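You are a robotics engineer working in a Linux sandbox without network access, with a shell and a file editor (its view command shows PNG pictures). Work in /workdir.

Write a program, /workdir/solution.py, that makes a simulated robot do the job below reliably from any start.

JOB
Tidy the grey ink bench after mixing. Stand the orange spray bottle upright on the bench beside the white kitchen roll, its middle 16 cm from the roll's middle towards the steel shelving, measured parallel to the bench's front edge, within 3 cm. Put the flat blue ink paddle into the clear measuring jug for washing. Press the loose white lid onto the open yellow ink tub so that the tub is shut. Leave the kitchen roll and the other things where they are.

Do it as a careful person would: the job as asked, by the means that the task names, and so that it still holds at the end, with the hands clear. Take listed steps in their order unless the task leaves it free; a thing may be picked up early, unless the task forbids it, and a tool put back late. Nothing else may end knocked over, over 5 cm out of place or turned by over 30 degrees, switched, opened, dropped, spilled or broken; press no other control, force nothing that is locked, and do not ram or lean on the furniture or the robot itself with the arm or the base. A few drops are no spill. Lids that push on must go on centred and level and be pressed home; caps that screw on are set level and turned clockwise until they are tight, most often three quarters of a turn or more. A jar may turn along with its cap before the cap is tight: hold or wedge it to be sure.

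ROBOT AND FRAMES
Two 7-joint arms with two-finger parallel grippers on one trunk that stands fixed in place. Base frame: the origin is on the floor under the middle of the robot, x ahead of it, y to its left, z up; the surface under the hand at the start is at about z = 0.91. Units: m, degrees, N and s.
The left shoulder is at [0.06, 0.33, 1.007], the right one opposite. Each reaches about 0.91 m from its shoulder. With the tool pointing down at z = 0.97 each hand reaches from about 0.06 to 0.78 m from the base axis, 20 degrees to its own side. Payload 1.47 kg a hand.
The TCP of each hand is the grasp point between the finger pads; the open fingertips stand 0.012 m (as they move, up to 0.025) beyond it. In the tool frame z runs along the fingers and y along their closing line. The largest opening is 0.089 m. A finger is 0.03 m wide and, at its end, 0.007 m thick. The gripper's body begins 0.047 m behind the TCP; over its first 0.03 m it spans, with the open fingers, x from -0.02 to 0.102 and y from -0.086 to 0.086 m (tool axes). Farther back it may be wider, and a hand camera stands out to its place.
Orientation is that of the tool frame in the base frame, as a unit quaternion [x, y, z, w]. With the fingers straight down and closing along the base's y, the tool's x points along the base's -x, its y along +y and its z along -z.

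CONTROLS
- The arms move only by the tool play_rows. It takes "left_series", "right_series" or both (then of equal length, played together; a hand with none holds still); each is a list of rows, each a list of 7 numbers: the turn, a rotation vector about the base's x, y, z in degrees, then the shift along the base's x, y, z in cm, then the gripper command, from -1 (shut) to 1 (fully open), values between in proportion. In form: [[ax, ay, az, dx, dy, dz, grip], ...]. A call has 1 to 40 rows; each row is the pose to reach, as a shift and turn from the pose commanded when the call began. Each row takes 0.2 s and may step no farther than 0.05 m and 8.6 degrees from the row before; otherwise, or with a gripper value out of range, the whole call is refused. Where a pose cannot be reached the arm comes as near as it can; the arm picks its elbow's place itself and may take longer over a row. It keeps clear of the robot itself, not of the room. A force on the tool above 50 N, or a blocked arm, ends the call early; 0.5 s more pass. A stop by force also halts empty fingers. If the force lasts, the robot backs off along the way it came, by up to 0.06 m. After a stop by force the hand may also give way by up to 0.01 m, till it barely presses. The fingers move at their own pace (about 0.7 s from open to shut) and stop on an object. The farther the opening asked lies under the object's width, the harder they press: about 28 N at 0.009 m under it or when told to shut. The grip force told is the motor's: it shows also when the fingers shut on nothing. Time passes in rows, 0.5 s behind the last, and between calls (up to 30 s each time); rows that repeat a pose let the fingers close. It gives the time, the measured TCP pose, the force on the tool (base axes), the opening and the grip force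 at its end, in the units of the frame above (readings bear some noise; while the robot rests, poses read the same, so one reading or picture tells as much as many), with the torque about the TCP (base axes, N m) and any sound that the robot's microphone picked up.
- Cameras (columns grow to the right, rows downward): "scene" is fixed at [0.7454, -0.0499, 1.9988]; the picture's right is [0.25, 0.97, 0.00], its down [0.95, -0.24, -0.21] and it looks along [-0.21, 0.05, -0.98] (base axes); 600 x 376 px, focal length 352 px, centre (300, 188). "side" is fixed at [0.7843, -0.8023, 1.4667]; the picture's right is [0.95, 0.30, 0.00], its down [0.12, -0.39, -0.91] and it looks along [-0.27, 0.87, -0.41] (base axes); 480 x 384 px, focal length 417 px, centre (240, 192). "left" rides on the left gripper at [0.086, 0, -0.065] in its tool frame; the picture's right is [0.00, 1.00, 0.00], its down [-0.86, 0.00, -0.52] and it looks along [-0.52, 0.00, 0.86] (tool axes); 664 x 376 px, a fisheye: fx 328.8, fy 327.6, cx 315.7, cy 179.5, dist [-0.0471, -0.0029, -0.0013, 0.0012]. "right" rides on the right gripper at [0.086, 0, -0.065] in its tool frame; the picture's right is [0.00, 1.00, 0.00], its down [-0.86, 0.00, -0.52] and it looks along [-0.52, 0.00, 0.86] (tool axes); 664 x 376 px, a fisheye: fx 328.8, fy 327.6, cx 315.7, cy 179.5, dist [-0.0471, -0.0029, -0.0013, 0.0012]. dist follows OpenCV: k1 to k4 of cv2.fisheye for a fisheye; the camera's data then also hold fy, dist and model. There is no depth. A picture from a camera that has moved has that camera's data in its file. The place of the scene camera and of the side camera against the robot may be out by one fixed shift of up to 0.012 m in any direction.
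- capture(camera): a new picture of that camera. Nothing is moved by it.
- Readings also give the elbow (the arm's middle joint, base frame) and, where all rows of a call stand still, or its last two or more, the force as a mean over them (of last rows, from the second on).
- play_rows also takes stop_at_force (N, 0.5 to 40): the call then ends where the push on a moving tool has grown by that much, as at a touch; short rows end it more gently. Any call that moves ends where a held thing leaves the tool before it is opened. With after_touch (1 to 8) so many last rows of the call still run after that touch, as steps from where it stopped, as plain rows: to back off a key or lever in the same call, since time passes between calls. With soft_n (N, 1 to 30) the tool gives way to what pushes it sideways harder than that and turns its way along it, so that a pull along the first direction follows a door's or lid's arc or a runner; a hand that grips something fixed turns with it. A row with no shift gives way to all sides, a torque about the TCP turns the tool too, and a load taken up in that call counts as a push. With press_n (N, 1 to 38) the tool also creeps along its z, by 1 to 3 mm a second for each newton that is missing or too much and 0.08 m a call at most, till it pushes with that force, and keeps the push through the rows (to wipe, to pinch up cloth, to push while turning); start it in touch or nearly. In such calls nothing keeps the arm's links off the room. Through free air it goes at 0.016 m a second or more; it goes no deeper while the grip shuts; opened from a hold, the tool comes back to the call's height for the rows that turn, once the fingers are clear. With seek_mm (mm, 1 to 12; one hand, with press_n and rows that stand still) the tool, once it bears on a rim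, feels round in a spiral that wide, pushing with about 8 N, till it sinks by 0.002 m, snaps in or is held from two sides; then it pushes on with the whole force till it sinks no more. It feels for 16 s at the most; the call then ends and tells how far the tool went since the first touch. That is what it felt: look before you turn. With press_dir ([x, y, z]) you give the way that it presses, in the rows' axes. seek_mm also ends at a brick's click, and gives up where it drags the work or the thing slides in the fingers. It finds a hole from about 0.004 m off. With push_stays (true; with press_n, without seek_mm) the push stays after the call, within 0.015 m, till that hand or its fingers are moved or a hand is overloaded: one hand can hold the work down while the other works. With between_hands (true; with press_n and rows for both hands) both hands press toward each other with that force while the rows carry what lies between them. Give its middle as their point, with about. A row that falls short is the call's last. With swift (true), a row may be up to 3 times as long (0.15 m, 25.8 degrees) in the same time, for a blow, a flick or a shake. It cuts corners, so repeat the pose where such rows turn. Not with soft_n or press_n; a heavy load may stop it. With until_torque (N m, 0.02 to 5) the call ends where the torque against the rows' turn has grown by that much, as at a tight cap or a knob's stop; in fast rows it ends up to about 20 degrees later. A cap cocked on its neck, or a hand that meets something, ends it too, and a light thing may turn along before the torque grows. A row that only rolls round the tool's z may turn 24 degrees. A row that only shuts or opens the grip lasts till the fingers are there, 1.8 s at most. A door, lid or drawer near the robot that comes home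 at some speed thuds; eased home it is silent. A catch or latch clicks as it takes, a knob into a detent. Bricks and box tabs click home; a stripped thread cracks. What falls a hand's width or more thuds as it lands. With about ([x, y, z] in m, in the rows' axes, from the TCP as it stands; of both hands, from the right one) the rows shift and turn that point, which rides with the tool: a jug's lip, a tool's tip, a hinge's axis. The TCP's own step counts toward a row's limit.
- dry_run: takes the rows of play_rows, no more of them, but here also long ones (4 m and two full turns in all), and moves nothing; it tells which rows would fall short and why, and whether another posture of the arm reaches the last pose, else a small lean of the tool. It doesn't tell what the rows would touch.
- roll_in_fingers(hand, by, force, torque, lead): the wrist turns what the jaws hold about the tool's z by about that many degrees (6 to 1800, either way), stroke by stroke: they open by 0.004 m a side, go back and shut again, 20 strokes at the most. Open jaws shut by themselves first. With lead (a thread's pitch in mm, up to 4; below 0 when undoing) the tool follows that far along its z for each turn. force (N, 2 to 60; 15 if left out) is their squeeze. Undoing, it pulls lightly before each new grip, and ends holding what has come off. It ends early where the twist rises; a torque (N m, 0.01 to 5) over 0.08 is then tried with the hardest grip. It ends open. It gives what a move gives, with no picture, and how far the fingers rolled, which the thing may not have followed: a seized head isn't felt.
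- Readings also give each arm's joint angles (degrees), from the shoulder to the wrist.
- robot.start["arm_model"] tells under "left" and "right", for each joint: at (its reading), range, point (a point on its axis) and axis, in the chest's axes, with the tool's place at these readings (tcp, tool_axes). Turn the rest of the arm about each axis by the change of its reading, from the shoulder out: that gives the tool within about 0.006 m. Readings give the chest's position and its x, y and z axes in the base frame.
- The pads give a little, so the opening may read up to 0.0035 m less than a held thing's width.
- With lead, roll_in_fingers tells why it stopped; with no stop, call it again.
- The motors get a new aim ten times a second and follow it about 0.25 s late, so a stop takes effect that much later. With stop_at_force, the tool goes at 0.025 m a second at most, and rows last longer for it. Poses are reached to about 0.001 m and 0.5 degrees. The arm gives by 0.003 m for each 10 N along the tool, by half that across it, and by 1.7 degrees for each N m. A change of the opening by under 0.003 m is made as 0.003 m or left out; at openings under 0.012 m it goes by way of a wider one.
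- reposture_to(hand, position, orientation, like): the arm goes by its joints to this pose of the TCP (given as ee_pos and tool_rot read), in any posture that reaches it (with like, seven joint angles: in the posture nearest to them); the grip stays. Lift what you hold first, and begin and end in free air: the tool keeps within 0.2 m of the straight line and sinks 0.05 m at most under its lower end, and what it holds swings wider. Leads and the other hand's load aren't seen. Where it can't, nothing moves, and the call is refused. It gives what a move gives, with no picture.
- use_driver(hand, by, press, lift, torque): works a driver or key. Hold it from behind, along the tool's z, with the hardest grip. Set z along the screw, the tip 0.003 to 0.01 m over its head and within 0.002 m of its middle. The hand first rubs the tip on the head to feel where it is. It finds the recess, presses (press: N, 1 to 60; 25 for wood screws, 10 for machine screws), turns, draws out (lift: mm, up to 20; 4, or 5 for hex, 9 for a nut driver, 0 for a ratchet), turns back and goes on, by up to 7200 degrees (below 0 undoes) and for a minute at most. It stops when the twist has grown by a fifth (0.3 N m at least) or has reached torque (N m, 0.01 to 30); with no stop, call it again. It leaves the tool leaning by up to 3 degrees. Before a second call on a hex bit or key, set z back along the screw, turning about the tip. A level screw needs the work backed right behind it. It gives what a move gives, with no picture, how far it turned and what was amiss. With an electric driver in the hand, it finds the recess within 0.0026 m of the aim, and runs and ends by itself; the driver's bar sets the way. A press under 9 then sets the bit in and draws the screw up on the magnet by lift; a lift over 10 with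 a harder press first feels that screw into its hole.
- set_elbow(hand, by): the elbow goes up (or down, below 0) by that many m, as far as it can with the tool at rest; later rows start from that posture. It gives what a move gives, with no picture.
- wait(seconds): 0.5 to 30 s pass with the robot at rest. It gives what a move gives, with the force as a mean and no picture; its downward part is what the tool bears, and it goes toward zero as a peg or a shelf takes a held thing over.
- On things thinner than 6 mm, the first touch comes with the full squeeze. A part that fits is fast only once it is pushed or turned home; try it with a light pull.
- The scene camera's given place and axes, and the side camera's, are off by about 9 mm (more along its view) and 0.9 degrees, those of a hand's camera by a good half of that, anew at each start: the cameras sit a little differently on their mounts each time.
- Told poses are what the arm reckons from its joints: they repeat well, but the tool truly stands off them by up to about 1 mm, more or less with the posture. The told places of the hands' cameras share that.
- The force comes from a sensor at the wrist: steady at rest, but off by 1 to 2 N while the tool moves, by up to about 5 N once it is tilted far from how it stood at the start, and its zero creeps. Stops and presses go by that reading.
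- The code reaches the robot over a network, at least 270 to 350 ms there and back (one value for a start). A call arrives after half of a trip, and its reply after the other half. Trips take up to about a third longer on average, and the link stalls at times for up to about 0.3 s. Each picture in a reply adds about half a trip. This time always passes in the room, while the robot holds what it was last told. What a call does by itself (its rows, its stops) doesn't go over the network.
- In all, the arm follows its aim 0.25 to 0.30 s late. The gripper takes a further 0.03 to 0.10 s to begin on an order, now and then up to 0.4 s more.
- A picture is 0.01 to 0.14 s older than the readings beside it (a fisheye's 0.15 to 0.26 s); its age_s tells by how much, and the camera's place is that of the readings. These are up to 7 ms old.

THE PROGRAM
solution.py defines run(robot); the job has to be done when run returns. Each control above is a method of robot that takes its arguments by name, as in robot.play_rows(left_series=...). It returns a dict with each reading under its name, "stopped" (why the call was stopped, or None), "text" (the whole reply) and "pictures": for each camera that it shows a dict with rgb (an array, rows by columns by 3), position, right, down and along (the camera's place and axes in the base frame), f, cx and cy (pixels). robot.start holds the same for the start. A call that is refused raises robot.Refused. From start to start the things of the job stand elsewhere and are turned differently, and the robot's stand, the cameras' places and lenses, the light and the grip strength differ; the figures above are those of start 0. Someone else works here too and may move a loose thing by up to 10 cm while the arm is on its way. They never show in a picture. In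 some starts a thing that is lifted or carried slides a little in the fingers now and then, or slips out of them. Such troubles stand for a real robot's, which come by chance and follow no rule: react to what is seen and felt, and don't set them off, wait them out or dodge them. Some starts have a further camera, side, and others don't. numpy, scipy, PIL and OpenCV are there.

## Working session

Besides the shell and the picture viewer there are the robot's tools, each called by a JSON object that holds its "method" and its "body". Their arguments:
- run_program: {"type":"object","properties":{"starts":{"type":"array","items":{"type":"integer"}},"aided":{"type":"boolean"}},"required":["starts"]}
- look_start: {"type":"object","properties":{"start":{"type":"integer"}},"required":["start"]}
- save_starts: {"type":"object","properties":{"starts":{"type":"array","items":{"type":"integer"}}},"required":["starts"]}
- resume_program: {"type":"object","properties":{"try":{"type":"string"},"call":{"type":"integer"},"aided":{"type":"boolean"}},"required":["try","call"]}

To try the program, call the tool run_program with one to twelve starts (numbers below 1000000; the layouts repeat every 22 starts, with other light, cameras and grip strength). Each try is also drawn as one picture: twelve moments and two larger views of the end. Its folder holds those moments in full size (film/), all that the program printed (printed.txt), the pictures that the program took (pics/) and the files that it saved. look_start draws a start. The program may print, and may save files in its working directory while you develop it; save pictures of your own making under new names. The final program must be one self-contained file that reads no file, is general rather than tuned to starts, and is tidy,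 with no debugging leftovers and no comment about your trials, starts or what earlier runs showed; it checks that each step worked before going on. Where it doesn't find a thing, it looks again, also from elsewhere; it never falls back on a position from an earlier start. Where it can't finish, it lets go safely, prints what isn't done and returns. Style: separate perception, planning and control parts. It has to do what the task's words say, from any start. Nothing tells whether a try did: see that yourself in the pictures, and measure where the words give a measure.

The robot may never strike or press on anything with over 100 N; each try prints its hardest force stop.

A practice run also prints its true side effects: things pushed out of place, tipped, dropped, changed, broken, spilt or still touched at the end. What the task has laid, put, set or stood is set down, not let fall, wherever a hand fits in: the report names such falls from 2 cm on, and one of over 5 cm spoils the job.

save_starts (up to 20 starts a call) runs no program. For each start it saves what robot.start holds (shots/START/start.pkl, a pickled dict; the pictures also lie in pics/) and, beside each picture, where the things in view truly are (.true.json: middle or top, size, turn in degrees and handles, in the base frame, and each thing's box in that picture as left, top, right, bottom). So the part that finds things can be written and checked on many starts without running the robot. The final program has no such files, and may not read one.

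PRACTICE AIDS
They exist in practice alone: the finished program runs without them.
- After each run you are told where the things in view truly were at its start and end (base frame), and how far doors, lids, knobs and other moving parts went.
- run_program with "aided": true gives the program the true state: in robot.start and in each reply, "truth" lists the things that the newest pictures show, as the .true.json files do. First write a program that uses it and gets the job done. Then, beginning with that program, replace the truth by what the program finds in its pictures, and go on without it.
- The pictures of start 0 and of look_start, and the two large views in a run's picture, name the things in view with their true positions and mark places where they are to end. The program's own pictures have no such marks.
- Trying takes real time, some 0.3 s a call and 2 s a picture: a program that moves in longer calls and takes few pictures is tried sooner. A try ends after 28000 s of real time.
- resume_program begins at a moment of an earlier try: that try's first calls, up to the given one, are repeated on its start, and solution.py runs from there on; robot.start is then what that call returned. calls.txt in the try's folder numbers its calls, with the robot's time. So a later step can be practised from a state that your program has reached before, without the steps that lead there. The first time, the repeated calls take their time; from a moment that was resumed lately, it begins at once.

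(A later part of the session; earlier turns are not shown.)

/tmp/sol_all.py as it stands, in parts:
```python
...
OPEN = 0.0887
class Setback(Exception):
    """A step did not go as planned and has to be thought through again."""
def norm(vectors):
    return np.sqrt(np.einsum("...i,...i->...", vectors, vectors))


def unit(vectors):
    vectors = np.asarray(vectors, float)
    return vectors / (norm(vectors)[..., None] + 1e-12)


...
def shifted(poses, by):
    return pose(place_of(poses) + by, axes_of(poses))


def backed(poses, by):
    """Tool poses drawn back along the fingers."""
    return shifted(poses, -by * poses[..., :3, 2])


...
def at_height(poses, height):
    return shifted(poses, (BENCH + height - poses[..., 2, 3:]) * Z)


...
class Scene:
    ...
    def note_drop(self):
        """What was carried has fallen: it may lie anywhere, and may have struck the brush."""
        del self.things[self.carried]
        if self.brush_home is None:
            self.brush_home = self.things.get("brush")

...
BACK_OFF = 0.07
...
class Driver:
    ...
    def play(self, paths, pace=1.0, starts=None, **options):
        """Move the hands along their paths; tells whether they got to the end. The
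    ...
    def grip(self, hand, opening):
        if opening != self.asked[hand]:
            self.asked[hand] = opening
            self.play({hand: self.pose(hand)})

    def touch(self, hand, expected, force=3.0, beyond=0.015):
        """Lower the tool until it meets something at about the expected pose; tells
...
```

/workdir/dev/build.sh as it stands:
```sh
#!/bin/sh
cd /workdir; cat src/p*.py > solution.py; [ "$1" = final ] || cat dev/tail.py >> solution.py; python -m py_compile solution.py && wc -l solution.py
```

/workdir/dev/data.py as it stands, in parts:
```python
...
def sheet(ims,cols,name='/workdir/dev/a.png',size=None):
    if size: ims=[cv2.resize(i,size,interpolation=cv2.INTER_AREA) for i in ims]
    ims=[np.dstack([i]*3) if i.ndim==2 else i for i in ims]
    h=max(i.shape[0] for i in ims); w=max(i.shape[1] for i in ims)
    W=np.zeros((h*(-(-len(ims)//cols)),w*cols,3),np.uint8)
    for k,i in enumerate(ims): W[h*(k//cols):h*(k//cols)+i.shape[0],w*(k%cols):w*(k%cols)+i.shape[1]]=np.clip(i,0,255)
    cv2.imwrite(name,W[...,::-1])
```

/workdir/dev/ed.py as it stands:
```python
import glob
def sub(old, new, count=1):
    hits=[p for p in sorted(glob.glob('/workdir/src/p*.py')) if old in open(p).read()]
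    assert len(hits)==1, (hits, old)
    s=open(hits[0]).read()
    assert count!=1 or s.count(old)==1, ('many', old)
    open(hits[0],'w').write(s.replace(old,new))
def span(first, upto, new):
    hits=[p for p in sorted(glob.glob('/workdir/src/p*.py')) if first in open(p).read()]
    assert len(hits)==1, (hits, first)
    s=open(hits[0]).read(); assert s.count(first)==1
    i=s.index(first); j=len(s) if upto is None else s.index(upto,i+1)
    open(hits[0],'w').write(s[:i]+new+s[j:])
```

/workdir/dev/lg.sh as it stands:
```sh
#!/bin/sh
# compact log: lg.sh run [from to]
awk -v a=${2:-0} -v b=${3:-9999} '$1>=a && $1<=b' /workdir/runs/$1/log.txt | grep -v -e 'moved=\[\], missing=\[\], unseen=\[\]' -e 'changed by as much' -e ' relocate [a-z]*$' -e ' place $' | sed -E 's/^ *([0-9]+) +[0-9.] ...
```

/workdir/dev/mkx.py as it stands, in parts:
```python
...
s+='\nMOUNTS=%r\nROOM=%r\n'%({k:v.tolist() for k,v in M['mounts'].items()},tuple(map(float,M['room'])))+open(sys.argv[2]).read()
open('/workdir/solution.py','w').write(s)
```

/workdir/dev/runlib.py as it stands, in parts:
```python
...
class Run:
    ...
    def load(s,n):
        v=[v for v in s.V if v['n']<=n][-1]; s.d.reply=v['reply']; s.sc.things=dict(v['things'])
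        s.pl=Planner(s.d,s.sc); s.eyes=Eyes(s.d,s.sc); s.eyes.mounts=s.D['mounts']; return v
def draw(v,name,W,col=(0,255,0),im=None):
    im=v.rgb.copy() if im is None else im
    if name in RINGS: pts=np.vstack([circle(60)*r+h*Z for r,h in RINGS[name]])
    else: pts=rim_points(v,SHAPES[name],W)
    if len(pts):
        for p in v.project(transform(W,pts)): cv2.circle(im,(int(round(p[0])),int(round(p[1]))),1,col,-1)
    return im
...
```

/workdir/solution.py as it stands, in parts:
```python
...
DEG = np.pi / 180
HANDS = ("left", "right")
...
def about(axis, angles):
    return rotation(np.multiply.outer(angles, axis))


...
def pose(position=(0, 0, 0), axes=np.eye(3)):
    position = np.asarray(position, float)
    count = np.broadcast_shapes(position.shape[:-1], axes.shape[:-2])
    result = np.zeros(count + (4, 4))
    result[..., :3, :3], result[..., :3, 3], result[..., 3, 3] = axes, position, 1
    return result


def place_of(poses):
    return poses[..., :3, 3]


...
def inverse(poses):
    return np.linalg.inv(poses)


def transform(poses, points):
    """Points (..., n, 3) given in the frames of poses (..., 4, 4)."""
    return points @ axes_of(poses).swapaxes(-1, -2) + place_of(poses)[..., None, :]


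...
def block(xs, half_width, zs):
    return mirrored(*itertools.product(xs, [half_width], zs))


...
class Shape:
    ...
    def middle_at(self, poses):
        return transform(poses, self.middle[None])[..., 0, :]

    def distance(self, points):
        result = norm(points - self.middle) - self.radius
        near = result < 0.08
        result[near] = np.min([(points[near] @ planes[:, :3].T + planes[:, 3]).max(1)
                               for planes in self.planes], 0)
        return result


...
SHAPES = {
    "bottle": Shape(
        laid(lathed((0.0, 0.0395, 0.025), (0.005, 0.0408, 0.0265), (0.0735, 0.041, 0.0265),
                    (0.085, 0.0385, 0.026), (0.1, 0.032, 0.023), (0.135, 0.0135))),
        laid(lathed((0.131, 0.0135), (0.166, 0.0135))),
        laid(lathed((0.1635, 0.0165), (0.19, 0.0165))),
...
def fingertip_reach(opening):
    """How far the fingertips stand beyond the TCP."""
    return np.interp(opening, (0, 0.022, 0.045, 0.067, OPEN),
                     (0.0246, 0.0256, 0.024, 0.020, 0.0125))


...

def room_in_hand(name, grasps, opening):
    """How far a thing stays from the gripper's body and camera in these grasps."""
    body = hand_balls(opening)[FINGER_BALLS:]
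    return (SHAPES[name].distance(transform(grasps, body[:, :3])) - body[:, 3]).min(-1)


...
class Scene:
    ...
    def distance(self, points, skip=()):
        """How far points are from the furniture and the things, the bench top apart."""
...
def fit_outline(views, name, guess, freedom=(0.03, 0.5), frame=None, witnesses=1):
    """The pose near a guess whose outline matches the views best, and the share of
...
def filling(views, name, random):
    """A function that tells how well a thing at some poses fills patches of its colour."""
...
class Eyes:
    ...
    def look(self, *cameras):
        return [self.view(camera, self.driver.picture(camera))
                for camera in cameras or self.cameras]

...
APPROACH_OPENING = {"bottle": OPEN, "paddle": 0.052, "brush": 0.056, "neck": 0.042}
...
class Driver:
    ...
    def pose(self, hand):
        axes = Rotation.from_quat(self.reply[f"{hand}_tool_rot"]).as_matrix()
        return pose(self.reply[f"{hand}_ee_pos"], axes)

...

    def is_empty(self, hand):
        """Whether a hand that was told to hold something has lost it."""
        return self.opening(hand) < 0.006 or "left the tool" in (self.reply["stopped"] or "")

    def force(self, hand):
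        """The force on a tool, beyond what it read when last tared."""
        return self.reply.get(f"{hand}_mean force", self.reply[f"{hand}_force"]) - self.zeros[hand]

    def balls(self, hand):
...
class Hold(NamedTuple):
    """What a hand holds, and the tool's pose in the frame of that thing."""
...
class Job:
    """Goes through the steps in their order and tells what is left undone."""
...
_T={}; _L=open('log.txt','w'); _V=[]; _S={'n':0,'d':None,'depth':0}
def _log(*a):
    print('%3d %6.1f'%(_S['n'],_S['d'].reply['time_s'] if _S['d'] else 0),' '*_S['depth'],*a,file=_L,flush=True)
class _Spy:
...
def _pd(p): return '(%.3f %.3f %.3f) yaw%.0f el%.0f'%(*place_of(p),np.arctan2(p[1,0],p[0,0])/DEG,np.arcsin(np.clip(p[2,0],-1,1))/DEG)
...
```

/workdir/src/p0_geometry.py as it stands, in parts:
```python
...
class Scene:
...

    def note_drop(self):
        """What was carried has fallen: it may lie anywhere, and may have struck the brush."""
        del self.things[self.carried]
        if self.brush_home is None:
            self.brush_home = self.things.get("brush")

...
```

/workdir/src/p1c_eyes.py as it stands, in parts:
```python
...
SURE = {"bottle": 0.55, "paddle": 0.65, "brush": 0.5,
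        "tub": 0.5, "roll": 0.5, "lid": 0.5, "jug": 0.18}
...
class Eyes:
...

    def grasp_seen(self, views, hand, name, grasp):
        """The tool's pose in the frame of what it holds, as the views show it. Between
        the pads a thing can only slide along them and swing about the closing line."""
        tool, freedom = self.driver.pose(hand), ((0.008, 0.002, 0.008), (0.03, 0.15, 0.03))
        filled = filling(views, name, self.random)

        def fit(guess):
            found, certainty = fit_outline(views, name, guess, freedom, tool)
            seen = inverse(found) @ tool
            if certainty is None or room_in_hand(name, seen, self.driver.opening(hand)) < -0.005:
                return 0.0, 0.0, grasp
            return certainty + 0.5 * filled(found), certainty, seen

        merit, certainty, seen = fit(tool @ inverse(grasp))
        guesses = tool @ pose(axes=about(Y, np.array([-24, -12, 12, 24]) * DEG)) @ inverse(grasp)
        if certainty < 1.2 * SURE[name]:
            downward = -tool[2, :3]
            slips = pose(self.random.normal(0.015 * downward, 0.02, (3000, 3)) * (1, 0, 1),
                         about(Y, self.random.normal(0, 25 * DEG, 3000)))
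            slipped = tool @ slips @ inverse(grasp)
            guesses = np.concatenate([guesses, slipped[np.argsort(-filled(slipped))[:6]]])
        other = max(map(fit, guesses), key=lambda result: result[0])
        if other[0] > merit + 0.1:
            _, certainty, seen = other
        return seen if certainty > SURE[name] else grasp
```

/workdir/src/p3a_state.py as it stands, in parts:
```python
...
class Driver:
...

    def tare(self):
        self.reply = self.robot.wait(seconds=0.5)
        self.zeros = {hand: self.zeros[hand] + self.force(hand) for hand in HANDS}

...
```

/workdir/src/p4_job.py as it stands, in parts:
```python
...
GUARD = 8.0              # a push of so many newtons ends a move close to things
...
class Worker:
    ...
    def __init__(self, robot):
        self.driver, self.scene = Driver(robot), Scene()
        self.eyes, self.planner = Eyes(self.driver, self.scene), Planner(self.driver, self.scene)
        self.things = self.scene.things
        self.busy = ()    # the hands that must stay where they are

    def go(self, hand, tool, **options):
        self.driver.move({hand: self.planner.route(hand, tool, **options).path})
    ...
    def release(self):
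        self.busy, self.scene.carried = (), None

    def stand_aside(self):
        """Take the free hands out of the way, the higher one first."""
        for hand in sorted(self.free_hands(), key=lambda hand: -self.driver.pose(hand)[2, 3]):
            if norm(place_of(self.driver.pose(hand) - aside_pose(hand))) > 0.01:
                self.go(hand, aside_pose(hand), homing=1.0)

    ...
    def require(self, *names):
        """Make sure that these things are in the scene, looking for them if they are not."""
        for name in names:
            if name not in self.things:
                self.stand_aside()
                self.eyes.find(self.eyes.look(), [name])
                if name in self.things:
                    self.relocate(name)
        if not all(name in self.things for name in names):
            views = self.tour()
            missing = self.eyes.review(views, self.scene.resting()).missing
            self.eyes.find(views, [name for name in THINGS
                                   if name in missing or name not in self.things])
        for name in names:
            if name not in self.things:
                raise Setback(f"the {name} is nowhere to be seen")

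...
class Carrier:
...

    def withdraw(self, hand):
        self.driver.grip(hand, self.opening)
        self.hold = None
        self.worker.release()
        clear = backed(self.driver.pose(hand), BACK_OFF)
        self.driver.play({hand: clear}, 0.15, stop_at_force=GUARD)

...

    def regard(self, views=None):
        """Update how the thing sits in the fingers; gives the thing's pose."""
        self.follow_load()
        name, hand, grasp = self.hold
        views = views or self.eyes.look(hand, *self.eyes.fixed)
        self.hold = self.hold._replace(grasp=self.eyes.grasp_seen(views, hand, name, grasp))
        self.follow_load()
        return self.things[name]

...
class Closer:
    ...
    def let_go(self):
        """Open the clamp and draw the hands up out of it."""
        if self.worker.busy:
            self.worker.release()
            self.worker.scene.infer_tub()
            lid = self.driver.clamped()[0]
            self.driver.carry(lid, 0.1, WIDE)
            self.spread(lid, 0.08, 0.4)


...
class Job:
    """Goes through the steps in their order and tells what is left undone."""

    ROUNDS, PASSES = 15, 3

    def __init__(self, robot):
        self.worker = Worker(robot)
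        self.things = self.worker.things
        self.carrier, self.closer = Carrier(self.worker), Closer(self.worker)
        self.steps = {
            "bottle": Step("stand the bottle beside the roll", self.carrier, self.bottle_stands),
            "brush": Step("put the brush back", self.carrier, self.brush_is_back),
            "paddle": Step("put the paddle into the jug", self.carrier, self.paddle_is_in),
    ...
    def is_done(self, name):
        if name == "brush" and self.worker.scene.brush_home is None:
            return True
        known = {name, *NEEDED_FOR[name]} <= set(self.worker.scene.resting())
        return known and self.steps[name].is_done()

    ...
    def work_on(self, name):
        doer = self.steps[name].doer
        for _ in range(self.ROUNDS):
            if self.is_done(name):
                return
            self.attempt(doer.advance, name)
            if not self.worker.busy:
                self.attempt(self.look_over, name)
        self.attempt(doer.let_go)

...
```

```bash
cd /workdir/dev; cat > resume_tail.py <<'E'

def run(robot):
    D=pickle.load(open('/workdir/runs/%s/dev.pkl'%_RUN,'rb'))
    now=dict(robot.start); spy=_Spy(robot); _S['n']=_CALL
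    spy.start=dict(D['start'],pictures={v['camera']:None for v in D['views']})
    job=Job(spy); w=job.worker; d=_S['d']=w.driver; sc=w.scene
    v=[v for v in D['views'] if v['n']<=_CALL][-1]
    w.eyes.mounts=D['mounts']; sc.front,sc.wall,sc.end=D['room']; sc.things.update(v['things'])
    if _HOLD:
        name,hand=_HOLD; d.reply=v['reply']; c=job.carrier
        g=inverse(sc.things[name])@d.pose(hand); c.hold=Hold(name,hand,g); c.first_grasp=g
        c.origin=[u for u in D['views'] if u['n']<=_GRIP][-1]['things'][name]; c.opening=APPROACH_OPENING[name]
        w.busy=(hand,); sc.carried=name; d.asked[hand]=0.0
    d.reply=now; _log('resumed',now.get('stopped'),[d.opening(h) for h in HANDS])
    w.survey=lambda:None
    for k in list(job.steps):
        if k not in _STEPS: del job.steps[k]
    try: job.run()
    except Exception: traceback.print_exc(); _log(traceback.format_exc())
    finally:
        pickle.dump(dict(views=_V,mounts=w.eyes.mounts,room=D['room'],start=D['start']),open('dev.pkl','wb'))
        _log('END',{n:_pd(p) for n,p in sc.things.items() if n in('bottle','paddle','lid','roll')})
E
cat > resume.sh <<'E'
#!/bin/sh
# resume.sh RUN CALL HOLD GRIPCALL STEPS
cd /workdir; sh dev/build.sh; echo "_RUN,_CALL,_HOLD,_GRIP,_STEPS='$1',$2,$3,$4,'$5'" >> solution.py; cat dev/resume_tail.py >> solution.py
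E
python - <<'E'
from ed import *
span('    def is_empty(self, hand):','    def force(self','''    def is_empty(self, hand):
        """Whether a hand that was told to hold something has lost it. The fingers close
        after a thing that slips, and may catch it by a thinner part."""
        if "left the tool" in (self.reply["stopped"] or ""):
            self.reply = self.robot.wait(seconds=0.7)
        return self.opening(hand) < 0.006

''')
sub('''def room_in_hand(name, grasps, opening):''','''def fits_pads(name, grasps, opening):
    """Whether a thing about meets both finger pads in these grasps."""
    pads = block((-0.015, 0, 0.015), opening / 2, fingertip_reach(opening) - np.arange(4) / 100)
    gaps = SHAPES[name].distance(transform(grasps, pads)).reshape(len(grasps), 2, -1).min(2)
    return np.abs(gaps).max(1) < 0.006


def room_in_hand(name, grasps, opening):''')
span('    def grasp_seen(self','\n\n\n\n','''@@''') if False else None
E
python - <<'E'
import re
p='/workdir/src/p1c_eyes.py'; s=open(p).read()
i=s.index('    def grasp_seen(self')
s=s[:i]+'''    def slips(self, hand, name, grasp, count=3000):
        """Grasps into which a thing may have slipped: by sliding along the pads and swinging
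        about their closing line, and if it no longer fits them, also by running through
        them lengthwise and turning about its length."""
        downward, opening = -self.driver.pose(hand)[2, :3], self.driver.opening(hand)
        if not fits_pads(name, grasp[None], opening)[0]:
            count *= 5
            grasp = pose(np.outer(self.random.normal(0, 0.06, count), X),
                         about(X, self.random.uniform(-np.pi, np.pi, count))) @ grasp
        grasps = grasp @ inverse(pose(
            self.random.normal(0.015 * downward, 0.02, (count, 3)) * (1, 0, 1),
            about(Y, self.random.normal(0, 25 * DEG, count))))
        return grasps[fits_pads(name, grasps, opening)]

    def grasp_seen(self, views, hand, name, grasp):
        """The tool's pose in the frame of what it holds, as the views show it."""
        tool, freedom = self.driver.pose(hand), ((0.008, 0.002, 0.008), (0.03, 0.15, 0.03))
        filled = filling(views, name, self.random)

        def fit(guess):
            found, certainty = fit_outline(views, name, guess, freedom, tool)
            seen = inverse(found) @ tool
            if certainty is None or room_in_hand(name, seen, self.driver.opening(hand)) < -0.005:
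                return 0.0, 0.0, grasp
            return certainty + 0.5 * filled(found), certainty, seen

        merit, certainty, seen = fit(tool @ inverse(grasp))
        guesses = tool @ pose(axes=about(Y, np.array([-24, -12, 12, 24]) * DEG)) @ inverse(grasp)
        if certainty < 1.2 * SURE[name]:
            slipped = tool @ inverse(self.slips(hand, name, grasp))
            guesses = np.concatenate([guesses, slipped[np.argsort(-filled(slipped))[:6]]])
        other = max(map(fit, guesses), key=lambda result: result[0])
        if other[0] > merit + 0.1:
            _, certainty, seen = other
        return seen if certainty > SURE[name] else grasp
'''
open(p,'w').write(s)
E
cat > t18.py <<'E'
from runlib import *
r=Run('036_start91')
v=r.load(126); tool=r.d.pose('left'); g=inverse(r.sc.things['bottle'])@tool
ims=[]
for ns in ((130,132,133),(137,),(139,)):
    views=r.views(*ns); 
    for k in range(3):
        t=time.time(); g1=r.eyes.grasp_seen(views,'left','bottle',g); W=r.d.pose('left')@inverse(g1)
        tr=views[-1].rec['truth']['bottle']
        print(ns,place_of(g1),g1[:3,1],'err',SHAPES['bottle'].middle_at(W)-tr[0],'tilt',np.arccos(W[2,0])/DEG,tr[2],'%.1fs'%(time.time()-t),len(r.eyes.slips('left','bottle',g)))
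    ims+=[draw(v,'bottle',W) for v in views]
sheet(ims,3)
E
python t18.py
```

```text
(130, 132, 133) [0.0845 0.0016 0.003 ] [-0.01   -0.9999 -0.0028] err [-0.0682  0.0287  0.0277] tilt 105.31298979985482 94 2.7s 2605
(130, 132, 133) [0.0845 0.0016 0.003 ] [-0.01   -0.9999 -0.0028] err [-0.0682  0.0287  0.0277] tilt 105.31298979985482 94 1.5s 2610
(130, 132, 133) [ 0.155  -0.0273 -0.0106] [-0.0121 -0.2786  0.9603] err [-0.0008 -0.003   0.0018] tilt 96.81933427769262 94 1.5s 2571
(137,) [ 0.184  -0.0241 -0.03  ] [-0.0668 -0.8413  0.5365] err [-0.0053  0.0079 -0.0267] tilt 57.456833177881116 70 1.2s 2823
(137,) [0.0845 0.0016 0.003 ] [-0.01   -0.9999 -0.0028] err [ 0.0043 -0.0569  0.0538] tilt 82.60855056837559 70 1.2s 2723
(137,) [ 0.1856 -0.0214 -0.0404] [-0.0448 -0.8944  0.445 ] err [-0.0042  0.0079 -0.0322] tilt 59.13215753540645 70 1.4s 2666
(139,) [ 0.1908 -0.0196 -0.0192] [-0.1292 -0.875   0.4666] err [-0.006  -0.0006 -0.024 ] tilt 25.908838214326362 44 1.8s 2830
(139,) [0.1645 0.0294 0.0181] [-0.0608  0.5114 -0.8572] err [0.0026 0.0114 0.0023] tilt 43.870761919445386 44 1.6s 2834
(139,) [ 0.1869 -0.0277 -0.0353] [-0.1265 -0.8719  0.4731] err [-0.0029 -0.0077 -0.0288] tilt 32.441012256711154 44 1.0s 2790
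```

```bash
cd /workdir; sh dev/resume.sh 036_start91 127 "('bottle','left')" 113 bottle; python - <<'E'
s=open('/workdir/solution.py').read()
s=s.replace("    try: job.run()\n    except Exception: traceback.print_exc(); _log(traceback.format_exc())\n    finally:\n        pickle","    try:\n        print(d.is_empty('left'),d.opening('left'),d.force('left')); w.eyes.look(); print(_T['bottle'],d.pose('left'))\n    except Exception: traceback.print_exc(); _log(traceback.format_exc())\n    finally:\n        pickle")
open('/workdir/solution.py','w').write(s)
E
tail -8 solution.py
```

```text
2572 solution.py
    for k in list(job.steps):
        if k not in _STEPS: del job.steps[k]
    try:
        print(d.is_empty('left'),d.opening('left'),d.force('left')); w.eyes.look(); print(_T['bottle'],d.pose('left'))
    except Exception: traceback.print_exc(); _log(traceback.format_exc())
    finally:
        pickle.dump(dict(views=_V,mounts=w.eyes.mounts,room=D['room'],start=D['start']),open('dev.pkl','wb'))
        _log('END',{n:_pd(p) for n,p in sc.things.items() if n in('bottle','paddle','lid','roll')})
```

{"method": "resume_program", "body": {"try": "036_start91", "call": 127, "aided": true}}

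```text
start 91: the program ran to its end; ended at 319 s after 5 calls; force stops 0; side effects: spray is still touched; picture: runs/037_start91/film.png
truly, at the start (base frame, m): small spray bottle middle [0.817, 0.127, 0.932], turned 91.0 degrees; ink bench worktop top [0.638, 0.05, 0.91], turned -90.0 degrees; blue ink paddle middle [0.385, 0.197, 0.916], turned 90.0 degrees; measuring jug middle [0.622, -0.2, 0.982], turned 168.0 degrees; yellow ink tub middle [0.531, 0.041, 0.964], turned -92.0 degrees; yellow ink tub lid middle [0.5, 0.187, 0.915], turned 90.0 degrees; scrubbing brush middle [0.659, 0.103, 0.952], turned 89.0 degrees
truly, at the end (base frame, m): small spray bottle middle [0.635, 0.385, 1.022], turned -142.0 degrees; ink bench worktop top [0.638, 0.05, 0.91], turned -90.0 degrees; blue ink paddle middle [0.385, 0.197, 0.916], turned 90.0 degrees; measuring jug middle [0.622, -0.2, 0.982], turned 168.0 degrees; yellow ink tub middle [0.531, 0.041, 0.964], turned -92.0 degrees; small spray bottle trigger middle [0.66, 0.404, 1.09], turned to -0.0 degrees (shut 0.0, open 20.0); kitchen roll middle [0.625, 0.526, 1.025], turned 90.0 degrees; yellow ink tub lid middle [0.5, 0.187, 0.915], turned 90.0 degrees; top ink bench drawer middle [0.576, 0.438, 0.788], slid to 0.0 (shut 0.0, open 0.475); scrubbing brush middle [0.659, 0.103, 0.952], turned 89.0 degrees; second ink bench drawer middle [0.576, 0.438, 0.642], slid to 0.0 (shut 0.0, open 0.475); mixing cup middle [0.45, -0.5, 0.955], turned 90.0 degrees
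truly, parts that move: kitchen scale tare button slides from 0 (shut) to 2 (open) mm: -0 at the start, -0 to -0 on the way, -0 at the end; small spray bottle trigger turns from 0 (shut) to 20 (open) degrees: -0 at the start, -0 to -0 on the way, -0 at the end; top ink bench drawer slides from 0 (shut) to 475 (open) mm: 0 at the start, 0 to 0 on the way, 0 at the end; second ink bench drawer slides from 0 (shut) to 475 (open) mm: 0 at the start, 0 to 0 on the way, 0 at the end
False 0.0435 [-0.8  -1.97  0.96]
(array([0.635, 0.385, 1.022]), -142.0, 0, 132) [[-0.1334 -0.9662  0.2204  0.6239]
 [-0.5399  0.2574  0.8014  0.3667]
 [-0.8311 -0.0121 -0.556   1.0463]
 [ 0.      0.      0.      1.    ]]
```

```bash
cd /workdir/dev; ls ../runs/037_start91/pics; cat ../runs/037_start91/log.txt; python - <<'E'
from data import *
ims=[cv2.imread(f)[...,::-1] for f in sorted(glob.glob('/workdir/runs/037_start91/pics/*.png')) if not os.path.basename(f).startswith('000')]
sheet(ims[-4:],2)
E
```

```text
157_scene.json
157_scene.png
158_right.json
158_right.png
159_left.json
159_left.png
160_side.json
160_side.png
127  315.4  resumed stopped in row 12 (left hand): the held thing left the tool; the commanded pose is now the measured one [0.0435, 0.0888]
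132  317.0  END {'paddle': '(0.385 0.196 0.915) yaw90 el0', 'roll': '(0.625 0.524 0.910) yaw0 el0', 'lid': '(0.499 0.185 0.910) yaw0 el0', 'bottle': '(0.683 0.283 0.956) yaw125 el58'}
```

View /workdir/dev/a.png

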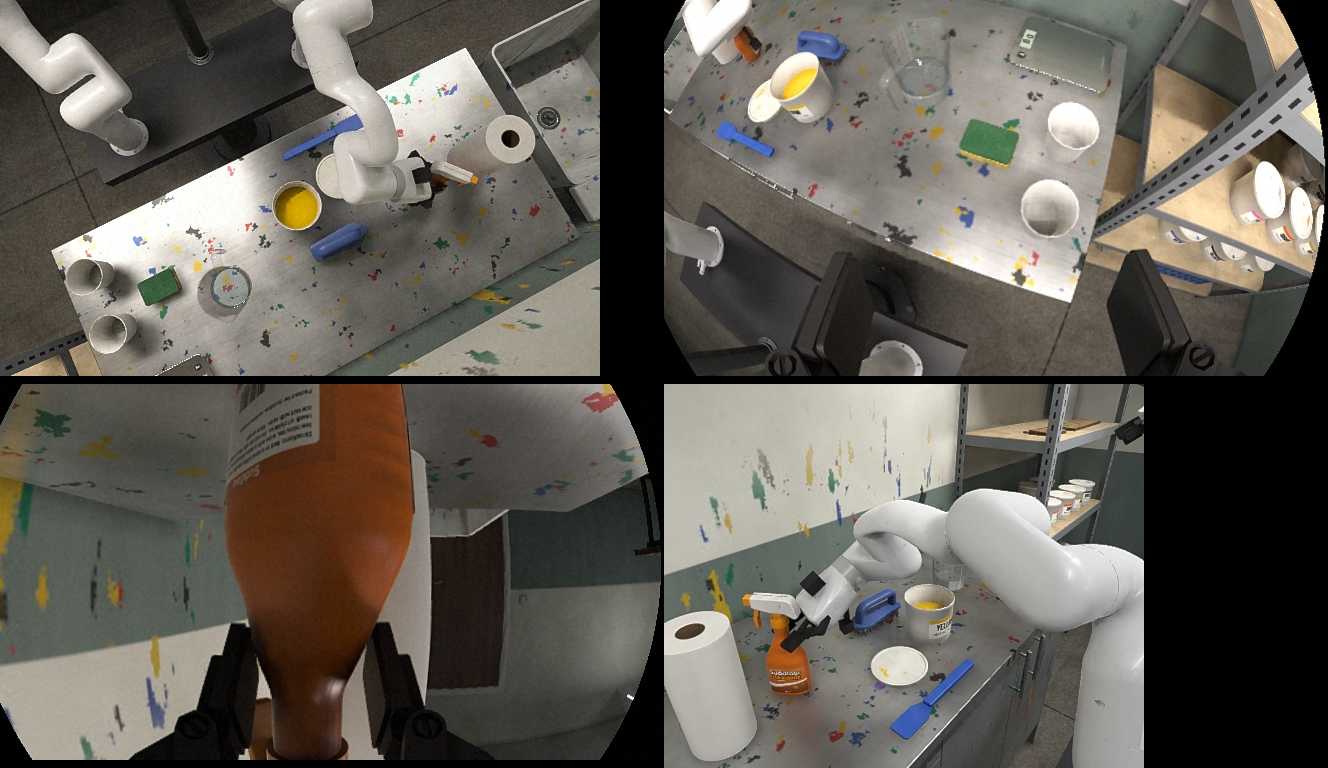

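```bash
cd /workdir; cp src_bak6/*.py src/; grep -l "no free way" runs/03*/printed.txt runs/029*/printed.txt | xargs -I{} sh -c 'echo {} $(grep -c "no free way" {})'; cat runs/03[1-6]*/printed.txt | sed 's/stopped in row [0-9]*//' | cut -c1-110 | sort | uniq -c | sort -rn | head -30
```

```text
     84 Setback: the bottle is nowhere to be seen.
     48 The bench is tidy.
     17 Setback: the bottle has slipped out of the fingers.
     11 Setback: the fingers did not close on the bottle as they should.
      8 Setback: the paddle has slipped out of the fingers.
      6 Setback: the paddle is no longer before the fingers.
      5 Setback: the paddle has shifted in the fingers.
      4 Setback: the bottle has shifted in the fingers.
      2 Setback: the roll is not where it was.
      2 Setback: the bottle is not where it was.
      2 Setback: a move was cut short:  (left hand): the held thing left the tool; the commanded pose is now the measu
      1 Setback: there is nowhere to put the bottle as it is held.
      1 Setback: the paddle is not where it was.
      1 Setback: the jug is not where it was.
      1 Setback: the brush is not where it was.
      1 Not done: stand the bottle beside the roll
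```

```bash
cd /workdir/dev; python - <<'E'
from ed import *
span('    def is_empty(self, hand):','    def force(self','''    def is_empty(self, hand):
        return self.opening(hand) < 0.006

    def has_lost(self, hand):
        """Whether what a hand was told to hold has slipped from its grip."""
        return self.is_empty(hand) or "left the tool" in (self.reply["stopped"] or "")

''')
sub('''    def tare(self):
        self.reply = self.robot.wait(seconds=0.5)
''','''    def settle(self):
        self.reply = self.robot.wait(seconds=0.5)

    def tare(self):
        self.settle()
''')
sub('''    def note_drop(self):
        """What was carried has fallen: it may lie anywhere, and may have struck the brush."""
        del self.things[self.carried]
''','''    def note_drop(self, name):
        """A thing has fallen: it may lie anywhere, and may have struck the brush."""
        del self.things[name]
''')
span('    def withdraw(self, hand):','    def regard(self','''    def withdraw(self, hand, clear=None):
        """Open the fingers and move away, by default back along them."""
        self.driver.grip(hand, self.opening)
        self.hold = None
        self.worker.release()
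        clear = backed(self.driver.pose(hand), BACK_OFF) if clear is None else clear
        self.driver.play({hand: clear}, 0.15, stop_at_force=GUARD)

    def follow_load(self):
        """Move what is held along in the scene, or strike it out if it has slipped away."""
        if self.hold:
            name, hand, grasp = self.hold
            self.things[name] = self.driver.pose(hand) @ inverse(grasp)
            if self.driver.has_lost(hand):
                self.get_clear(hand)
                self.worker.scene.note_drop(name)
                raise Setback(f"the {name} has slipped out of the fingers")

    def get_clear(self, hand):
        """Take a hand away from a thing that has slipped. The fingers close after it and
        may catch it by a thinner part; then they let it down before they open."""
        self.driver.settle()
        tool = self.driver.pose(hand)
        self.opening = min(self.driver.opening(hand) + 0.02, OPEN)
        if self.driver.is_empty(hand):
            inward = unit(self.driver.arms[hand].shoulder - place_of(tool))
            self.withdraw(hand, shifted(tool, 0.07 * Z + 0.02 * inward))
        else:
            self.driver.touch(hand, at_height(tool, 0.02), force=2.0)
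            self.withdraw(hand)
        with suppress(Setback):
            self.worker.stand_aside()

''')
sub('''        self.busy = ()    # the hands that must stay where they are
''','''        self.busy = ()    # the hands that must stay where they are
        self.vain_searches = 0
''')
sub('''            if name not in self.things:
                raise Setback(f"the {name} is nowhere to be seen")
''','''            if name not in self.things:
                self.vain_searches += 1
                raise Setback(f"the {name} is nowhere to be seen")
''')
sub('''    ROUNDS, PASSES = 15, 3
''','''    ROUNDS, SEARCHES, PASSES = 15, 2, 3
''')
sub('''        doer = self.steps[name].doer
        for _ in range(self.ROUNDS):
            if self.is_done(name):
                return
''','''        doer, self.worker.vain_searches = self.steps[name].doer, 0
        for _ in range(self.ROUNDS):
            if self.is_done(name) or self.worker.vain_searches >= self.SEARCHES:
                break
''')
E
grep -n "is_empty\|note_drop" ../src/*.py; sed -n '/def work_on/,/def run/p' ../src/p4_job.py; sh resume.sh 036_start91 127 "('bottle','left')" 113 bottle
```

```text
../src/p0_geometry.py:358:    def note_drop(self, name):
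../src/p3a_state.py:33:    def is_empty(self, hand):
../src/p3a_state.py:38:        return self.is_empty(hand) or "left the tool" in (self.reply["stopped"] or "")
../src/p4_job.py:216:                self.worker.scene.note_drop(name)
../src/p4_job.py:225:        if self.driver.is_empty(hand):
    def work_on(self, name):
        doer, self.worker.vain_searches = self.steps[name].doer, 0
        for _ in range(self.ROUNDS):
            if self.is_done(name) or self.worker.vain_searches >= self.SEARCHES:
                break
            self.attempt(doer.advance, name)
            if not self.worker.busy:
                self.attempt(self.look_over, name)
        self.attempt(doer.let_go)

    def run(self):
2571 solution.py
```

{"method": "resume_program", "body": {"try": "036_start91", "call": 127, "aided": true}}

```text
start 91: the program ran to its end; ended at 384 s after 40 calls; force stops 0; side effects: none; picture: runs/038_start91/film.png
truly, at the start (base frame, m): small spray bottle middle [0.817, 0.127, 0.932], turned 91.0 degrees; ink bench worktop top [0.638, 0.05, 0.91], turned -90.0 degrees; blue ink paddle middle [0.385, 0.197, 0.916], turned 90.0 degrees; measuring jug middle [0.622, -0.2, 0.982], turned 168.0 degrees; yellow ink tub middle [0.531, 0.041, 0.964], turned -92.0 degrees; yellow ink tub lid middle [0.5, 0.187, 0.915], turned 90.0 degrees; scrubbing brush middle [0.659, 0.103, 0.952], turned 89.0 degrees
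truly, at the end (base frame, m): small spray bottle middle [0.632, 0.364, 1.022], turned 165.0 degrees; ink bench worktop top [0.638, 0.05, 0.91], turned -90.0 degrees; blue ink paddle middle [0.385, 0.197, 0.916], turned 90.0 degrees; measuring jug middle [0.622, -0.2, 0.982], turned 168.0 degrees; yellow ink tub middle [0.531, 0.041, 0.964], turned -92.0 degrees; mixing cup middle [0.45, -0.5, 0.955], turned 90.0 degrees
truly, parts that move: small spray bottle trigger turns from 0 (shut) to 20 (open) degrees: -0 at the start, -0 to -0 on the way, -0 at the end; top ink bench drawer slides from 0 (shut) to 475 (open) mm: 0 at the start, 0 to 0 on the way, 0 at the end; second ink bench drawer slides from 0 (shut) to 475 (open) mm: 0 at the start, 0 to 0 on the way, 0 at the end
The bench is tidy.
```

```bash
cd /workdir; sh dev/lg.sh 038_start91 | cut -c1-200; cd dev; python - <<'E'
from ed import *
sub('''        """Open the clamp and draw the hands up out of it."""
        if self.worker.busy:''','''        """Open the clamp and draw the hands up out of it."""
        if self.worker.busy == HANDS:''')
E
cd ..; sh dev/lg.sh 036_start85 100 200 | grep -v -e ' carry ' -e ' m .* True' | cut -c1-200 | head -50;  sh dev/lg.sh 036_start84 | grep -v -e ' carry ' -e ' m .* True' | cut -c1-200 | sed -n '/pick paddle/,/bring/p' | head -60
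```

```text
127 resumed None [.0792,.0888]
130 seen bottle (.084 .001 .004) tilt-34.6 cam-1 was (.084 .002 .003) tilt-34.4 cam-1 cert 0.91 err[-3.3,-0.9,3.2] w.0792 tt 1 
134  seen bottle (.084 .001 .004) tilt-34.8 cam-1 was (.084 .001 .004) tilt-34.6 cam-1 cert 0.9 err[-2.9,-0.7,3.1] w.0792 tt 1 
138  seen bottle (.083 .002 .005) tilt-34.7 cam-1 was (.084 .001 .004) tilt-34.8 cam-1 cert 0.91 err[-2.5,-1.4,3.8] w.0792 tt 1 
143  seen bottle (.084 .001 .004) tilt-34.9 cam-1 was (.083 .002 .005) tilt-34.7 cam-1 cert 0.91 err[-2.6,-1.6,3.3] w.0792 tt 1 
143  lower (.621 .365 .910) yaw-105 el90
146   touch True dz 4.0 F[-0.8 -2.2 -2.9] [55,21,-46,107,-46,62,-70] 
149   seen bottle (.085 .001 .004) tilt-35.3 cam-1 was (.084 .001 .004) tilt-34.9 cam-1 cert 0.84 err[-2.8,-0.7,2.4] w.0792 tt 1 
158  m bottle True 0.76 (.623 .364 .910) yaw-105 el90 err[-2.2,-1.4,0.5] 
167 END {'paddle': '(.385 .196 .915) yaw90 el0','roll': '(.625 .524 .910) yaw0 el0','lid': '(.499 .185 .910) yaw0 el0','bottle': '(.623 .364 .910) yaw-105 el90'}
100   seen bottle (.093 .001 .001) tilt-13.6 cam+1 was (.094 .001 .002) tilt-14.4 cam+1 cert 0.6 err[-0.8,-2.4,-0.1] w.0788 tt 1 
114 pick paddle
114  plan right c15.3 (-.107 .000 .025) tilt20.0 cam+1 
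125  grip right .0220 
126     ! play_rows {'stopped': 'stopped in row 6 (right hand): the held thing left the tool
132 find paddle err[-0.3,-1.0,-0.5] 
143 pick paddle
143  plan right c15.8 (-.091 .000 .025) tilt20.0 cam+1 
154  grip right .0220 
158 seen paddle (-.089 .001 .027) tilt20.2 cam+1 was (-.091 .001 .025) tilt20.3 cam+1 cert 0.98 err[0.3,-1.2,-2.9] w.0220 tt 0 
162  seen paddle (-.089 .001 .023) tilt21.8 cam+1 was (-.089 .001 .027) tilt20.2 cam+1 cert 0.91 err[0.6,-0.8,1.0] w.0220 tt 45 
166  seen paddle (-.091 .002 .025) tilt21.3 cam+1 was (-.089 .001 .023) tilt21.8 cam+1 cert 0.89 err[-0.8,1.8,0.3] w.0220 tt 96 
171  review Review(moved=[jug],missing=[],unseen=[]) {bot: 0.93,bru: 0.95,tub: 0.78,rol: 0.83,lid: 0.78,jug: 0.31} 
178  place SETBACK the jug is not where it was
181 seen paddle (-.092 .002 .024) tilt18.8 cam+1 was (-.091 .002 .025) tilt21.3 cam+1 cert 0.55 err[-0.2,2.1,-0.4] w.0220 tt 114 
185  seen paddle (-.092 .002 .025) tilt18.2 cam+1 was (-.092 .002 .024) tilt18.8 cam+1 cert 0.71 err[-0.2,2.2,0.1] w.0220 tt 105 
189  seen paddle (-.091 .002 .026) tilt18.1 cam+1 was (-.092 .002 .025) tilt18.2 cam+1 cert 0.65 err[-0.3,2.3,1.0] w.0220 tt 107 
194  seen paddle (-.093 .002 .024) tilt18.6 cam+1 was (-.091 .002 .026) tilt18.1 cam+1 cert 0.99 err[0.6,1.8,-0.4] w.0220 tt 116 
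194  lower (.801 .002 1.028) yaw45 el-63
197   touch False dz -3.3 F[ 0.1 -0.1 -0.3] [9,49,0,81,-42,-59,-148] 
114 pick paddle
114  plan left c21.8 (-.016 .000 .024) tilt-10.0 cam+1 
125  grip left .0220 
129 seen paddle (-.015 .001 .025) tilt-8.6 cam+1 was (-.016 .000 .024) tilt-10.1 cam+1 cert 0.99 err[-1.2,1.4,-2.3] w.0220 tt 0 
133  seen paddle (-.015 .001 .024) tilt-8.9 cam+1 was (-.015 .001 .025) tilt-8.6 cam+1 cert 0.99 err[-2.2,0.3,-2.1] w.0220 tt 11 
137  seen paddle (-.016 .000 .024) tilt-9.2 cam+1 was (-.015 .001 .024) tilt-8.9 cam+1 cert 1.0 err[-0.4,-1.0,-1.2] w.0220 tt 11 
142  seen paddle (-.017 -.000 .025) tilt-9.4 cam+1 was (-.016 .000 .024) tilt-9.2 cam+1 cert 0.99 err[-0.2,-0.8,-1.0] w.0220 tt 2 
142  lower (.498 .416 .915) yaw84 el0
145   touch True dz 1.1 F[ 0.4 -0.1  1.7] [14,-2,-27,124,9,61,68] 
159 pick paddle
159  plan right c13.9 (-.113 .000 .025) tilt35.0 cam+1 
170  grip right .0220 
174 seen paddle (-.115 -.000 .024) tilt35.2 cam+1 was (-.113 -.001 .025) tilt35.2 cam+1 cert 0.98 err[0.3,0.5,1.1] w.0220 tt 0 
178  seen paddle (-.114 .001 .024) tilt35.0 cam+1 was (-.115 -.000 .024) tilt35.2 cam+1 cert 0.98 err[-0.7,0.1,1.1] w.0220 tt 8 
182  seen paddle (-.089 .000 .021) tilt36.9 cam+1 was (-.114 .001 .024) tilt35.0 cam+1 cert 0.54 err[0.8,-1.3,25.9] w.0220 tt 88 
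182  place SETBACK the paddle has shifted in the fingers
185 seen paddle (-.087 .000 .021) tilt37.0 cam+1 was (-.089 .000 .021) tilt36.9 cam+1 cert 0.82 err[0.7,-1.2,26.9] w.0220 tt 88 
185 place LOOSE
190  seen paddle (-.115 -.000 .023) tilt36.3 cam+1 was (-.087 .000 .021) tilt37.0 cam+1 cert 0.97 err[-0.5,1.3,0.1] w.0220 tt 4 
190  place SETBACK the paddle has shifted in the fingers
193 seen paddle (-.114 -.001 .024) tilt35.1 cam+1 was (-.115 -.000 .023) tilt36.3 cam+1 cert 0.97 err[0.0,1.4,1.5] w.0220 tt 4 
197  seen paddle (-.114 -.000 .023) tilt36.5 cam+1 was (-.114 -.001 .024) tilt35.1 cam+1 cert 0.39 err[0.4,0.7,-0.8] w.0220 tt 45 
201  seen paddle (-.115 .002 .021) tilt36.8 cam+1 was (-.114 -.000 .023) tilt36.5 cam+1 cert 0.49 err[-0.3,-0.0,-0.8] w.0220 tt 112 
206  seen paddle (-.115 .002 .022) tilt36.8 cam+1 was (-.115 .002 .021) tilt36.8 cam+1 cert 0.97 err[0.4,-0.8,-1.6] w.0220 tt 117 
206  lower (.797 -.105 1.028) yaw-30 el-63
209   touch False dz -3.1 F[ 0.8 -1.1  0.9] [40,27,-7,85,-89,59,-71] 
214  review Review(moved=[paddle],missing=[],unseen=[]) {pad: 0.99} 
223 review Review(moved=[paddle],missing=[],unseen=[]) {bot: 0.89,pad: 0.99,bru: 0.99,tub: 0.81,rol: 0.76,lid: 0.78,jug: 0.28} 
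230 clamp (.538 .157 .910) yaw105 el0 (.483 -.065 .910) yaw90 el0 
230 slide 
231  grip left .0000 
238  touch True dz -1.0 F[0.2 0.3 1.7] [29,10,-11,109,2,61,-43] 
239  press None [.5394 .1565 .9438] F[1.  0.5 3.2] 
252 clamp (.540 .157 .910) yaw105 el0 (.483 -.065 .910) yaw90 el0 
252 bring 
```

{"method": "resume_program", "body": {"try": "036_start91", "call": 127, "aided": true}}

```text
start 91: the program ran to its end; ended at 385 s after 40 calls; force stops 0; side effects: none; picture: runs/039_start91/film.png
truly, at the start (base frame, m): small spray bottle middle [0.817, 0.127, 0.932], turned 91.0 degrees; ink bench worktop top [0.638, 0.05, 0.91], turned -90.0 degrees; blue ink paddle middle [0.385, 0.197, 0.916], turned 90.0 degrees; measuring jug middle [0.622, -0.2, 0.982], turned 168.0 degrees; yellow ink tub middle [0.531, 0.041, 0.964], turned -92.0 degrees; yellow ink tub lid middle [0.5, 0.187, 0.915], turned 90.0 degrees; scrubbing brush middle [0.659, 0.103, 0.952], turned 89.0 degrees
truly, at the end (base frame, m): small spray bottle middle [0.632, 0.365, 1.022], turned 165.0 degrees; ink bench worktop top [0.638, 0.05, 0.91], turned -90.0 degrees; blue ink paddle middle [0.385, 0.197, 0.916], turned 90.0 degrees; measuring jug middle [0.622, -0.2, 0.982], turned 168.0 degrees; yellow ink tub middle [0.531, 0.041, 0.964], turned -92.0 degrees; mixing cup middle [0.45, -0.5, 0.955], turned 90.0 degrees
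truly, parts that move: small spray bottle trigger turns from 0 (shut) to 20 (open) degrees: -0 at the start, -0 to -0 on the way, -0 at the end; top ink bench drawer slides from 0 (shut) to 475 (open) mm: 0 at the start, 0 to 0 on the way, 0 at the end; second ink bench drawer slides from 0 (shut) to 475 (open) mm: 0 at the start, 0 to 0 on the way, 0 at the end
The bench is tidy.
```

```bash
cd /workdir/dev; sh lg.sh 039_start91 | cut -c1-200 | head -50; python - <<'E'
from runlib import *
r=Run('036_start85'); last=None
for v in r.V:
    t=v['truth'].get('jug')
    if t and (last is None or norm(t[0]-last[0])>0.0015 or abs(t[1]-last[1])>1):
        print(v['n'],v['camera'],t, v['things'].get('jug',np.eye(4))[:2,3]); last=t
E
sh lg.sh 036_start85 166 215 | cut -c1-200; python runlib.py 3 036_start85:164,165,168,169,170,171
```

```text
127 resumed None [.0792,.0888]
130 seen bottle (.084 .001 .004) tilt-34.7 cam-1 was (.084 .002 .003) tilt-34.4 cam-1 cert 0.91 err[-3.3,-1.0,3.3] w.0792 tt 1 
134  seen bottle (.084 .001 .004) tilt-34.9 cam-1 was (.084 .001 .004) tilt-34.7 cam-1 cert 0.91 err[-2.6,-1.6,3.0] w.0792 tt 1 
138  seen bottle (.084 .001 .004) tilt-34.7 cam-1 was (.084 .001 .004) tilt-34.9 cam-1 cert 0.9 err[-2.6,-1.3,3.5] w.0792 tt 1 
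143  seen bottle (.084 .001 .005) tilt-34.8 cam-1 was (.084 .001 .004) tilt-34.7 cam-1 cert 0.92 err[-2.6,-1.2,4.0] w.0792 tt 1 
143  lower (.621 .365 .910) yaw-105 el90
146   touch True dz 3.8 F[-0.5 -1.9 -2.8] [55,21,-47,107,-46,62,-70] 
149   seen bottle (.085 .001 .004) tilt-35.2 cam-1 was (.084 .001 .005) tilt-34.8 cam-1 cert 0.83 err[-2.4,-1.1,2.2] w.0792 tt 1 
158  m bottle True 0.75 (.623 .366 .910) yaw-105 el90 err[-2.1,-1.1,0.5] 
167 END {'paddle': '(.385 .196 .915) yaw90 el0','roll': '(.625 .524 .910) yaw0 el0','lid': '(.499 .185 .910) yaw0 el0','bottle': '(.623 .366 .910) yaw-105 el90'}
0 scene (array([0.8116, 0.0309, 0.982 ]), -96.0, 0, 0) [0. 0.]
168 scene (array([0.8241, 0.0227, 0.982 ]), -102.0, 0, 168) [0.8112 0.0314]
166  seen paddle (-.091 .002 .025) tilt21.3 cam+1 was (-.089 .001 .023) tilt21.8 cam+1 cert 0.89 err[-0.8,1.8,0.3] w.0220 tt 96 
171  review Review(moved=[jug],missing=[],unseen=[]) {bot: 0.93,bru: 0.95,tub: 0.78,rol: 0.83,lid: 0.78,jug: 0.31} 
177   m jug True 0.49 (.823 .024 .910) yaw-96 el0 err[-1.5,0.9,0.0] 
178  place SETBACK the jug is not where it was
181 seen paddle (-.092 .002 .024) tilt18.8 cam+1 was (-.091 .002 .025) tilt21.3 cam+1 cert 0.55 err[-0.2,2.1,-0.4] w.0220 tt 114 
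185  seen paddle (-.092 .002 .025) tilt18.2 cam+1 was (-.092 .002 .024) tilt18.8 cam+1 cert 0.71 err[-0.2,2.2,0.1] w.0220 tt 105 
189  seen paddle (-.091 .002 .026) tilt18.1 cam+1 was (-.092 .002 .025) tilt18.2 cam+1 cert 0.65 err[-0.3,2.3,1.0] w.0220 tt 107 
194  seen paddle (-.093 .002 .024) tilt18.6 cam+1 was (-.091 .002 .026) tilt18.1 cam+1 cert 0.99 err[0.6,1.8,-0.4] w.0220 tt 116 
194  lower (.801 .002 1.028) yaw45 el-63
197   touch False dz -3.3 F[ 0.1 -0.1 -0.3] [9,49,0,81,-42,-59,-148] 
206  review Review(moved=[paddle],missing=[],unseen=[]) {pad: 0.86} 
206  m paddle True 0.86 (.805 -.001 1.017) yaw43 el-61 err[-1.1,-3.9,-3.3] 
212 clamp (.417 .197 .910) yaw120 el0 (.388 -.006 .910) yaw105 el0 
212 bring 
```

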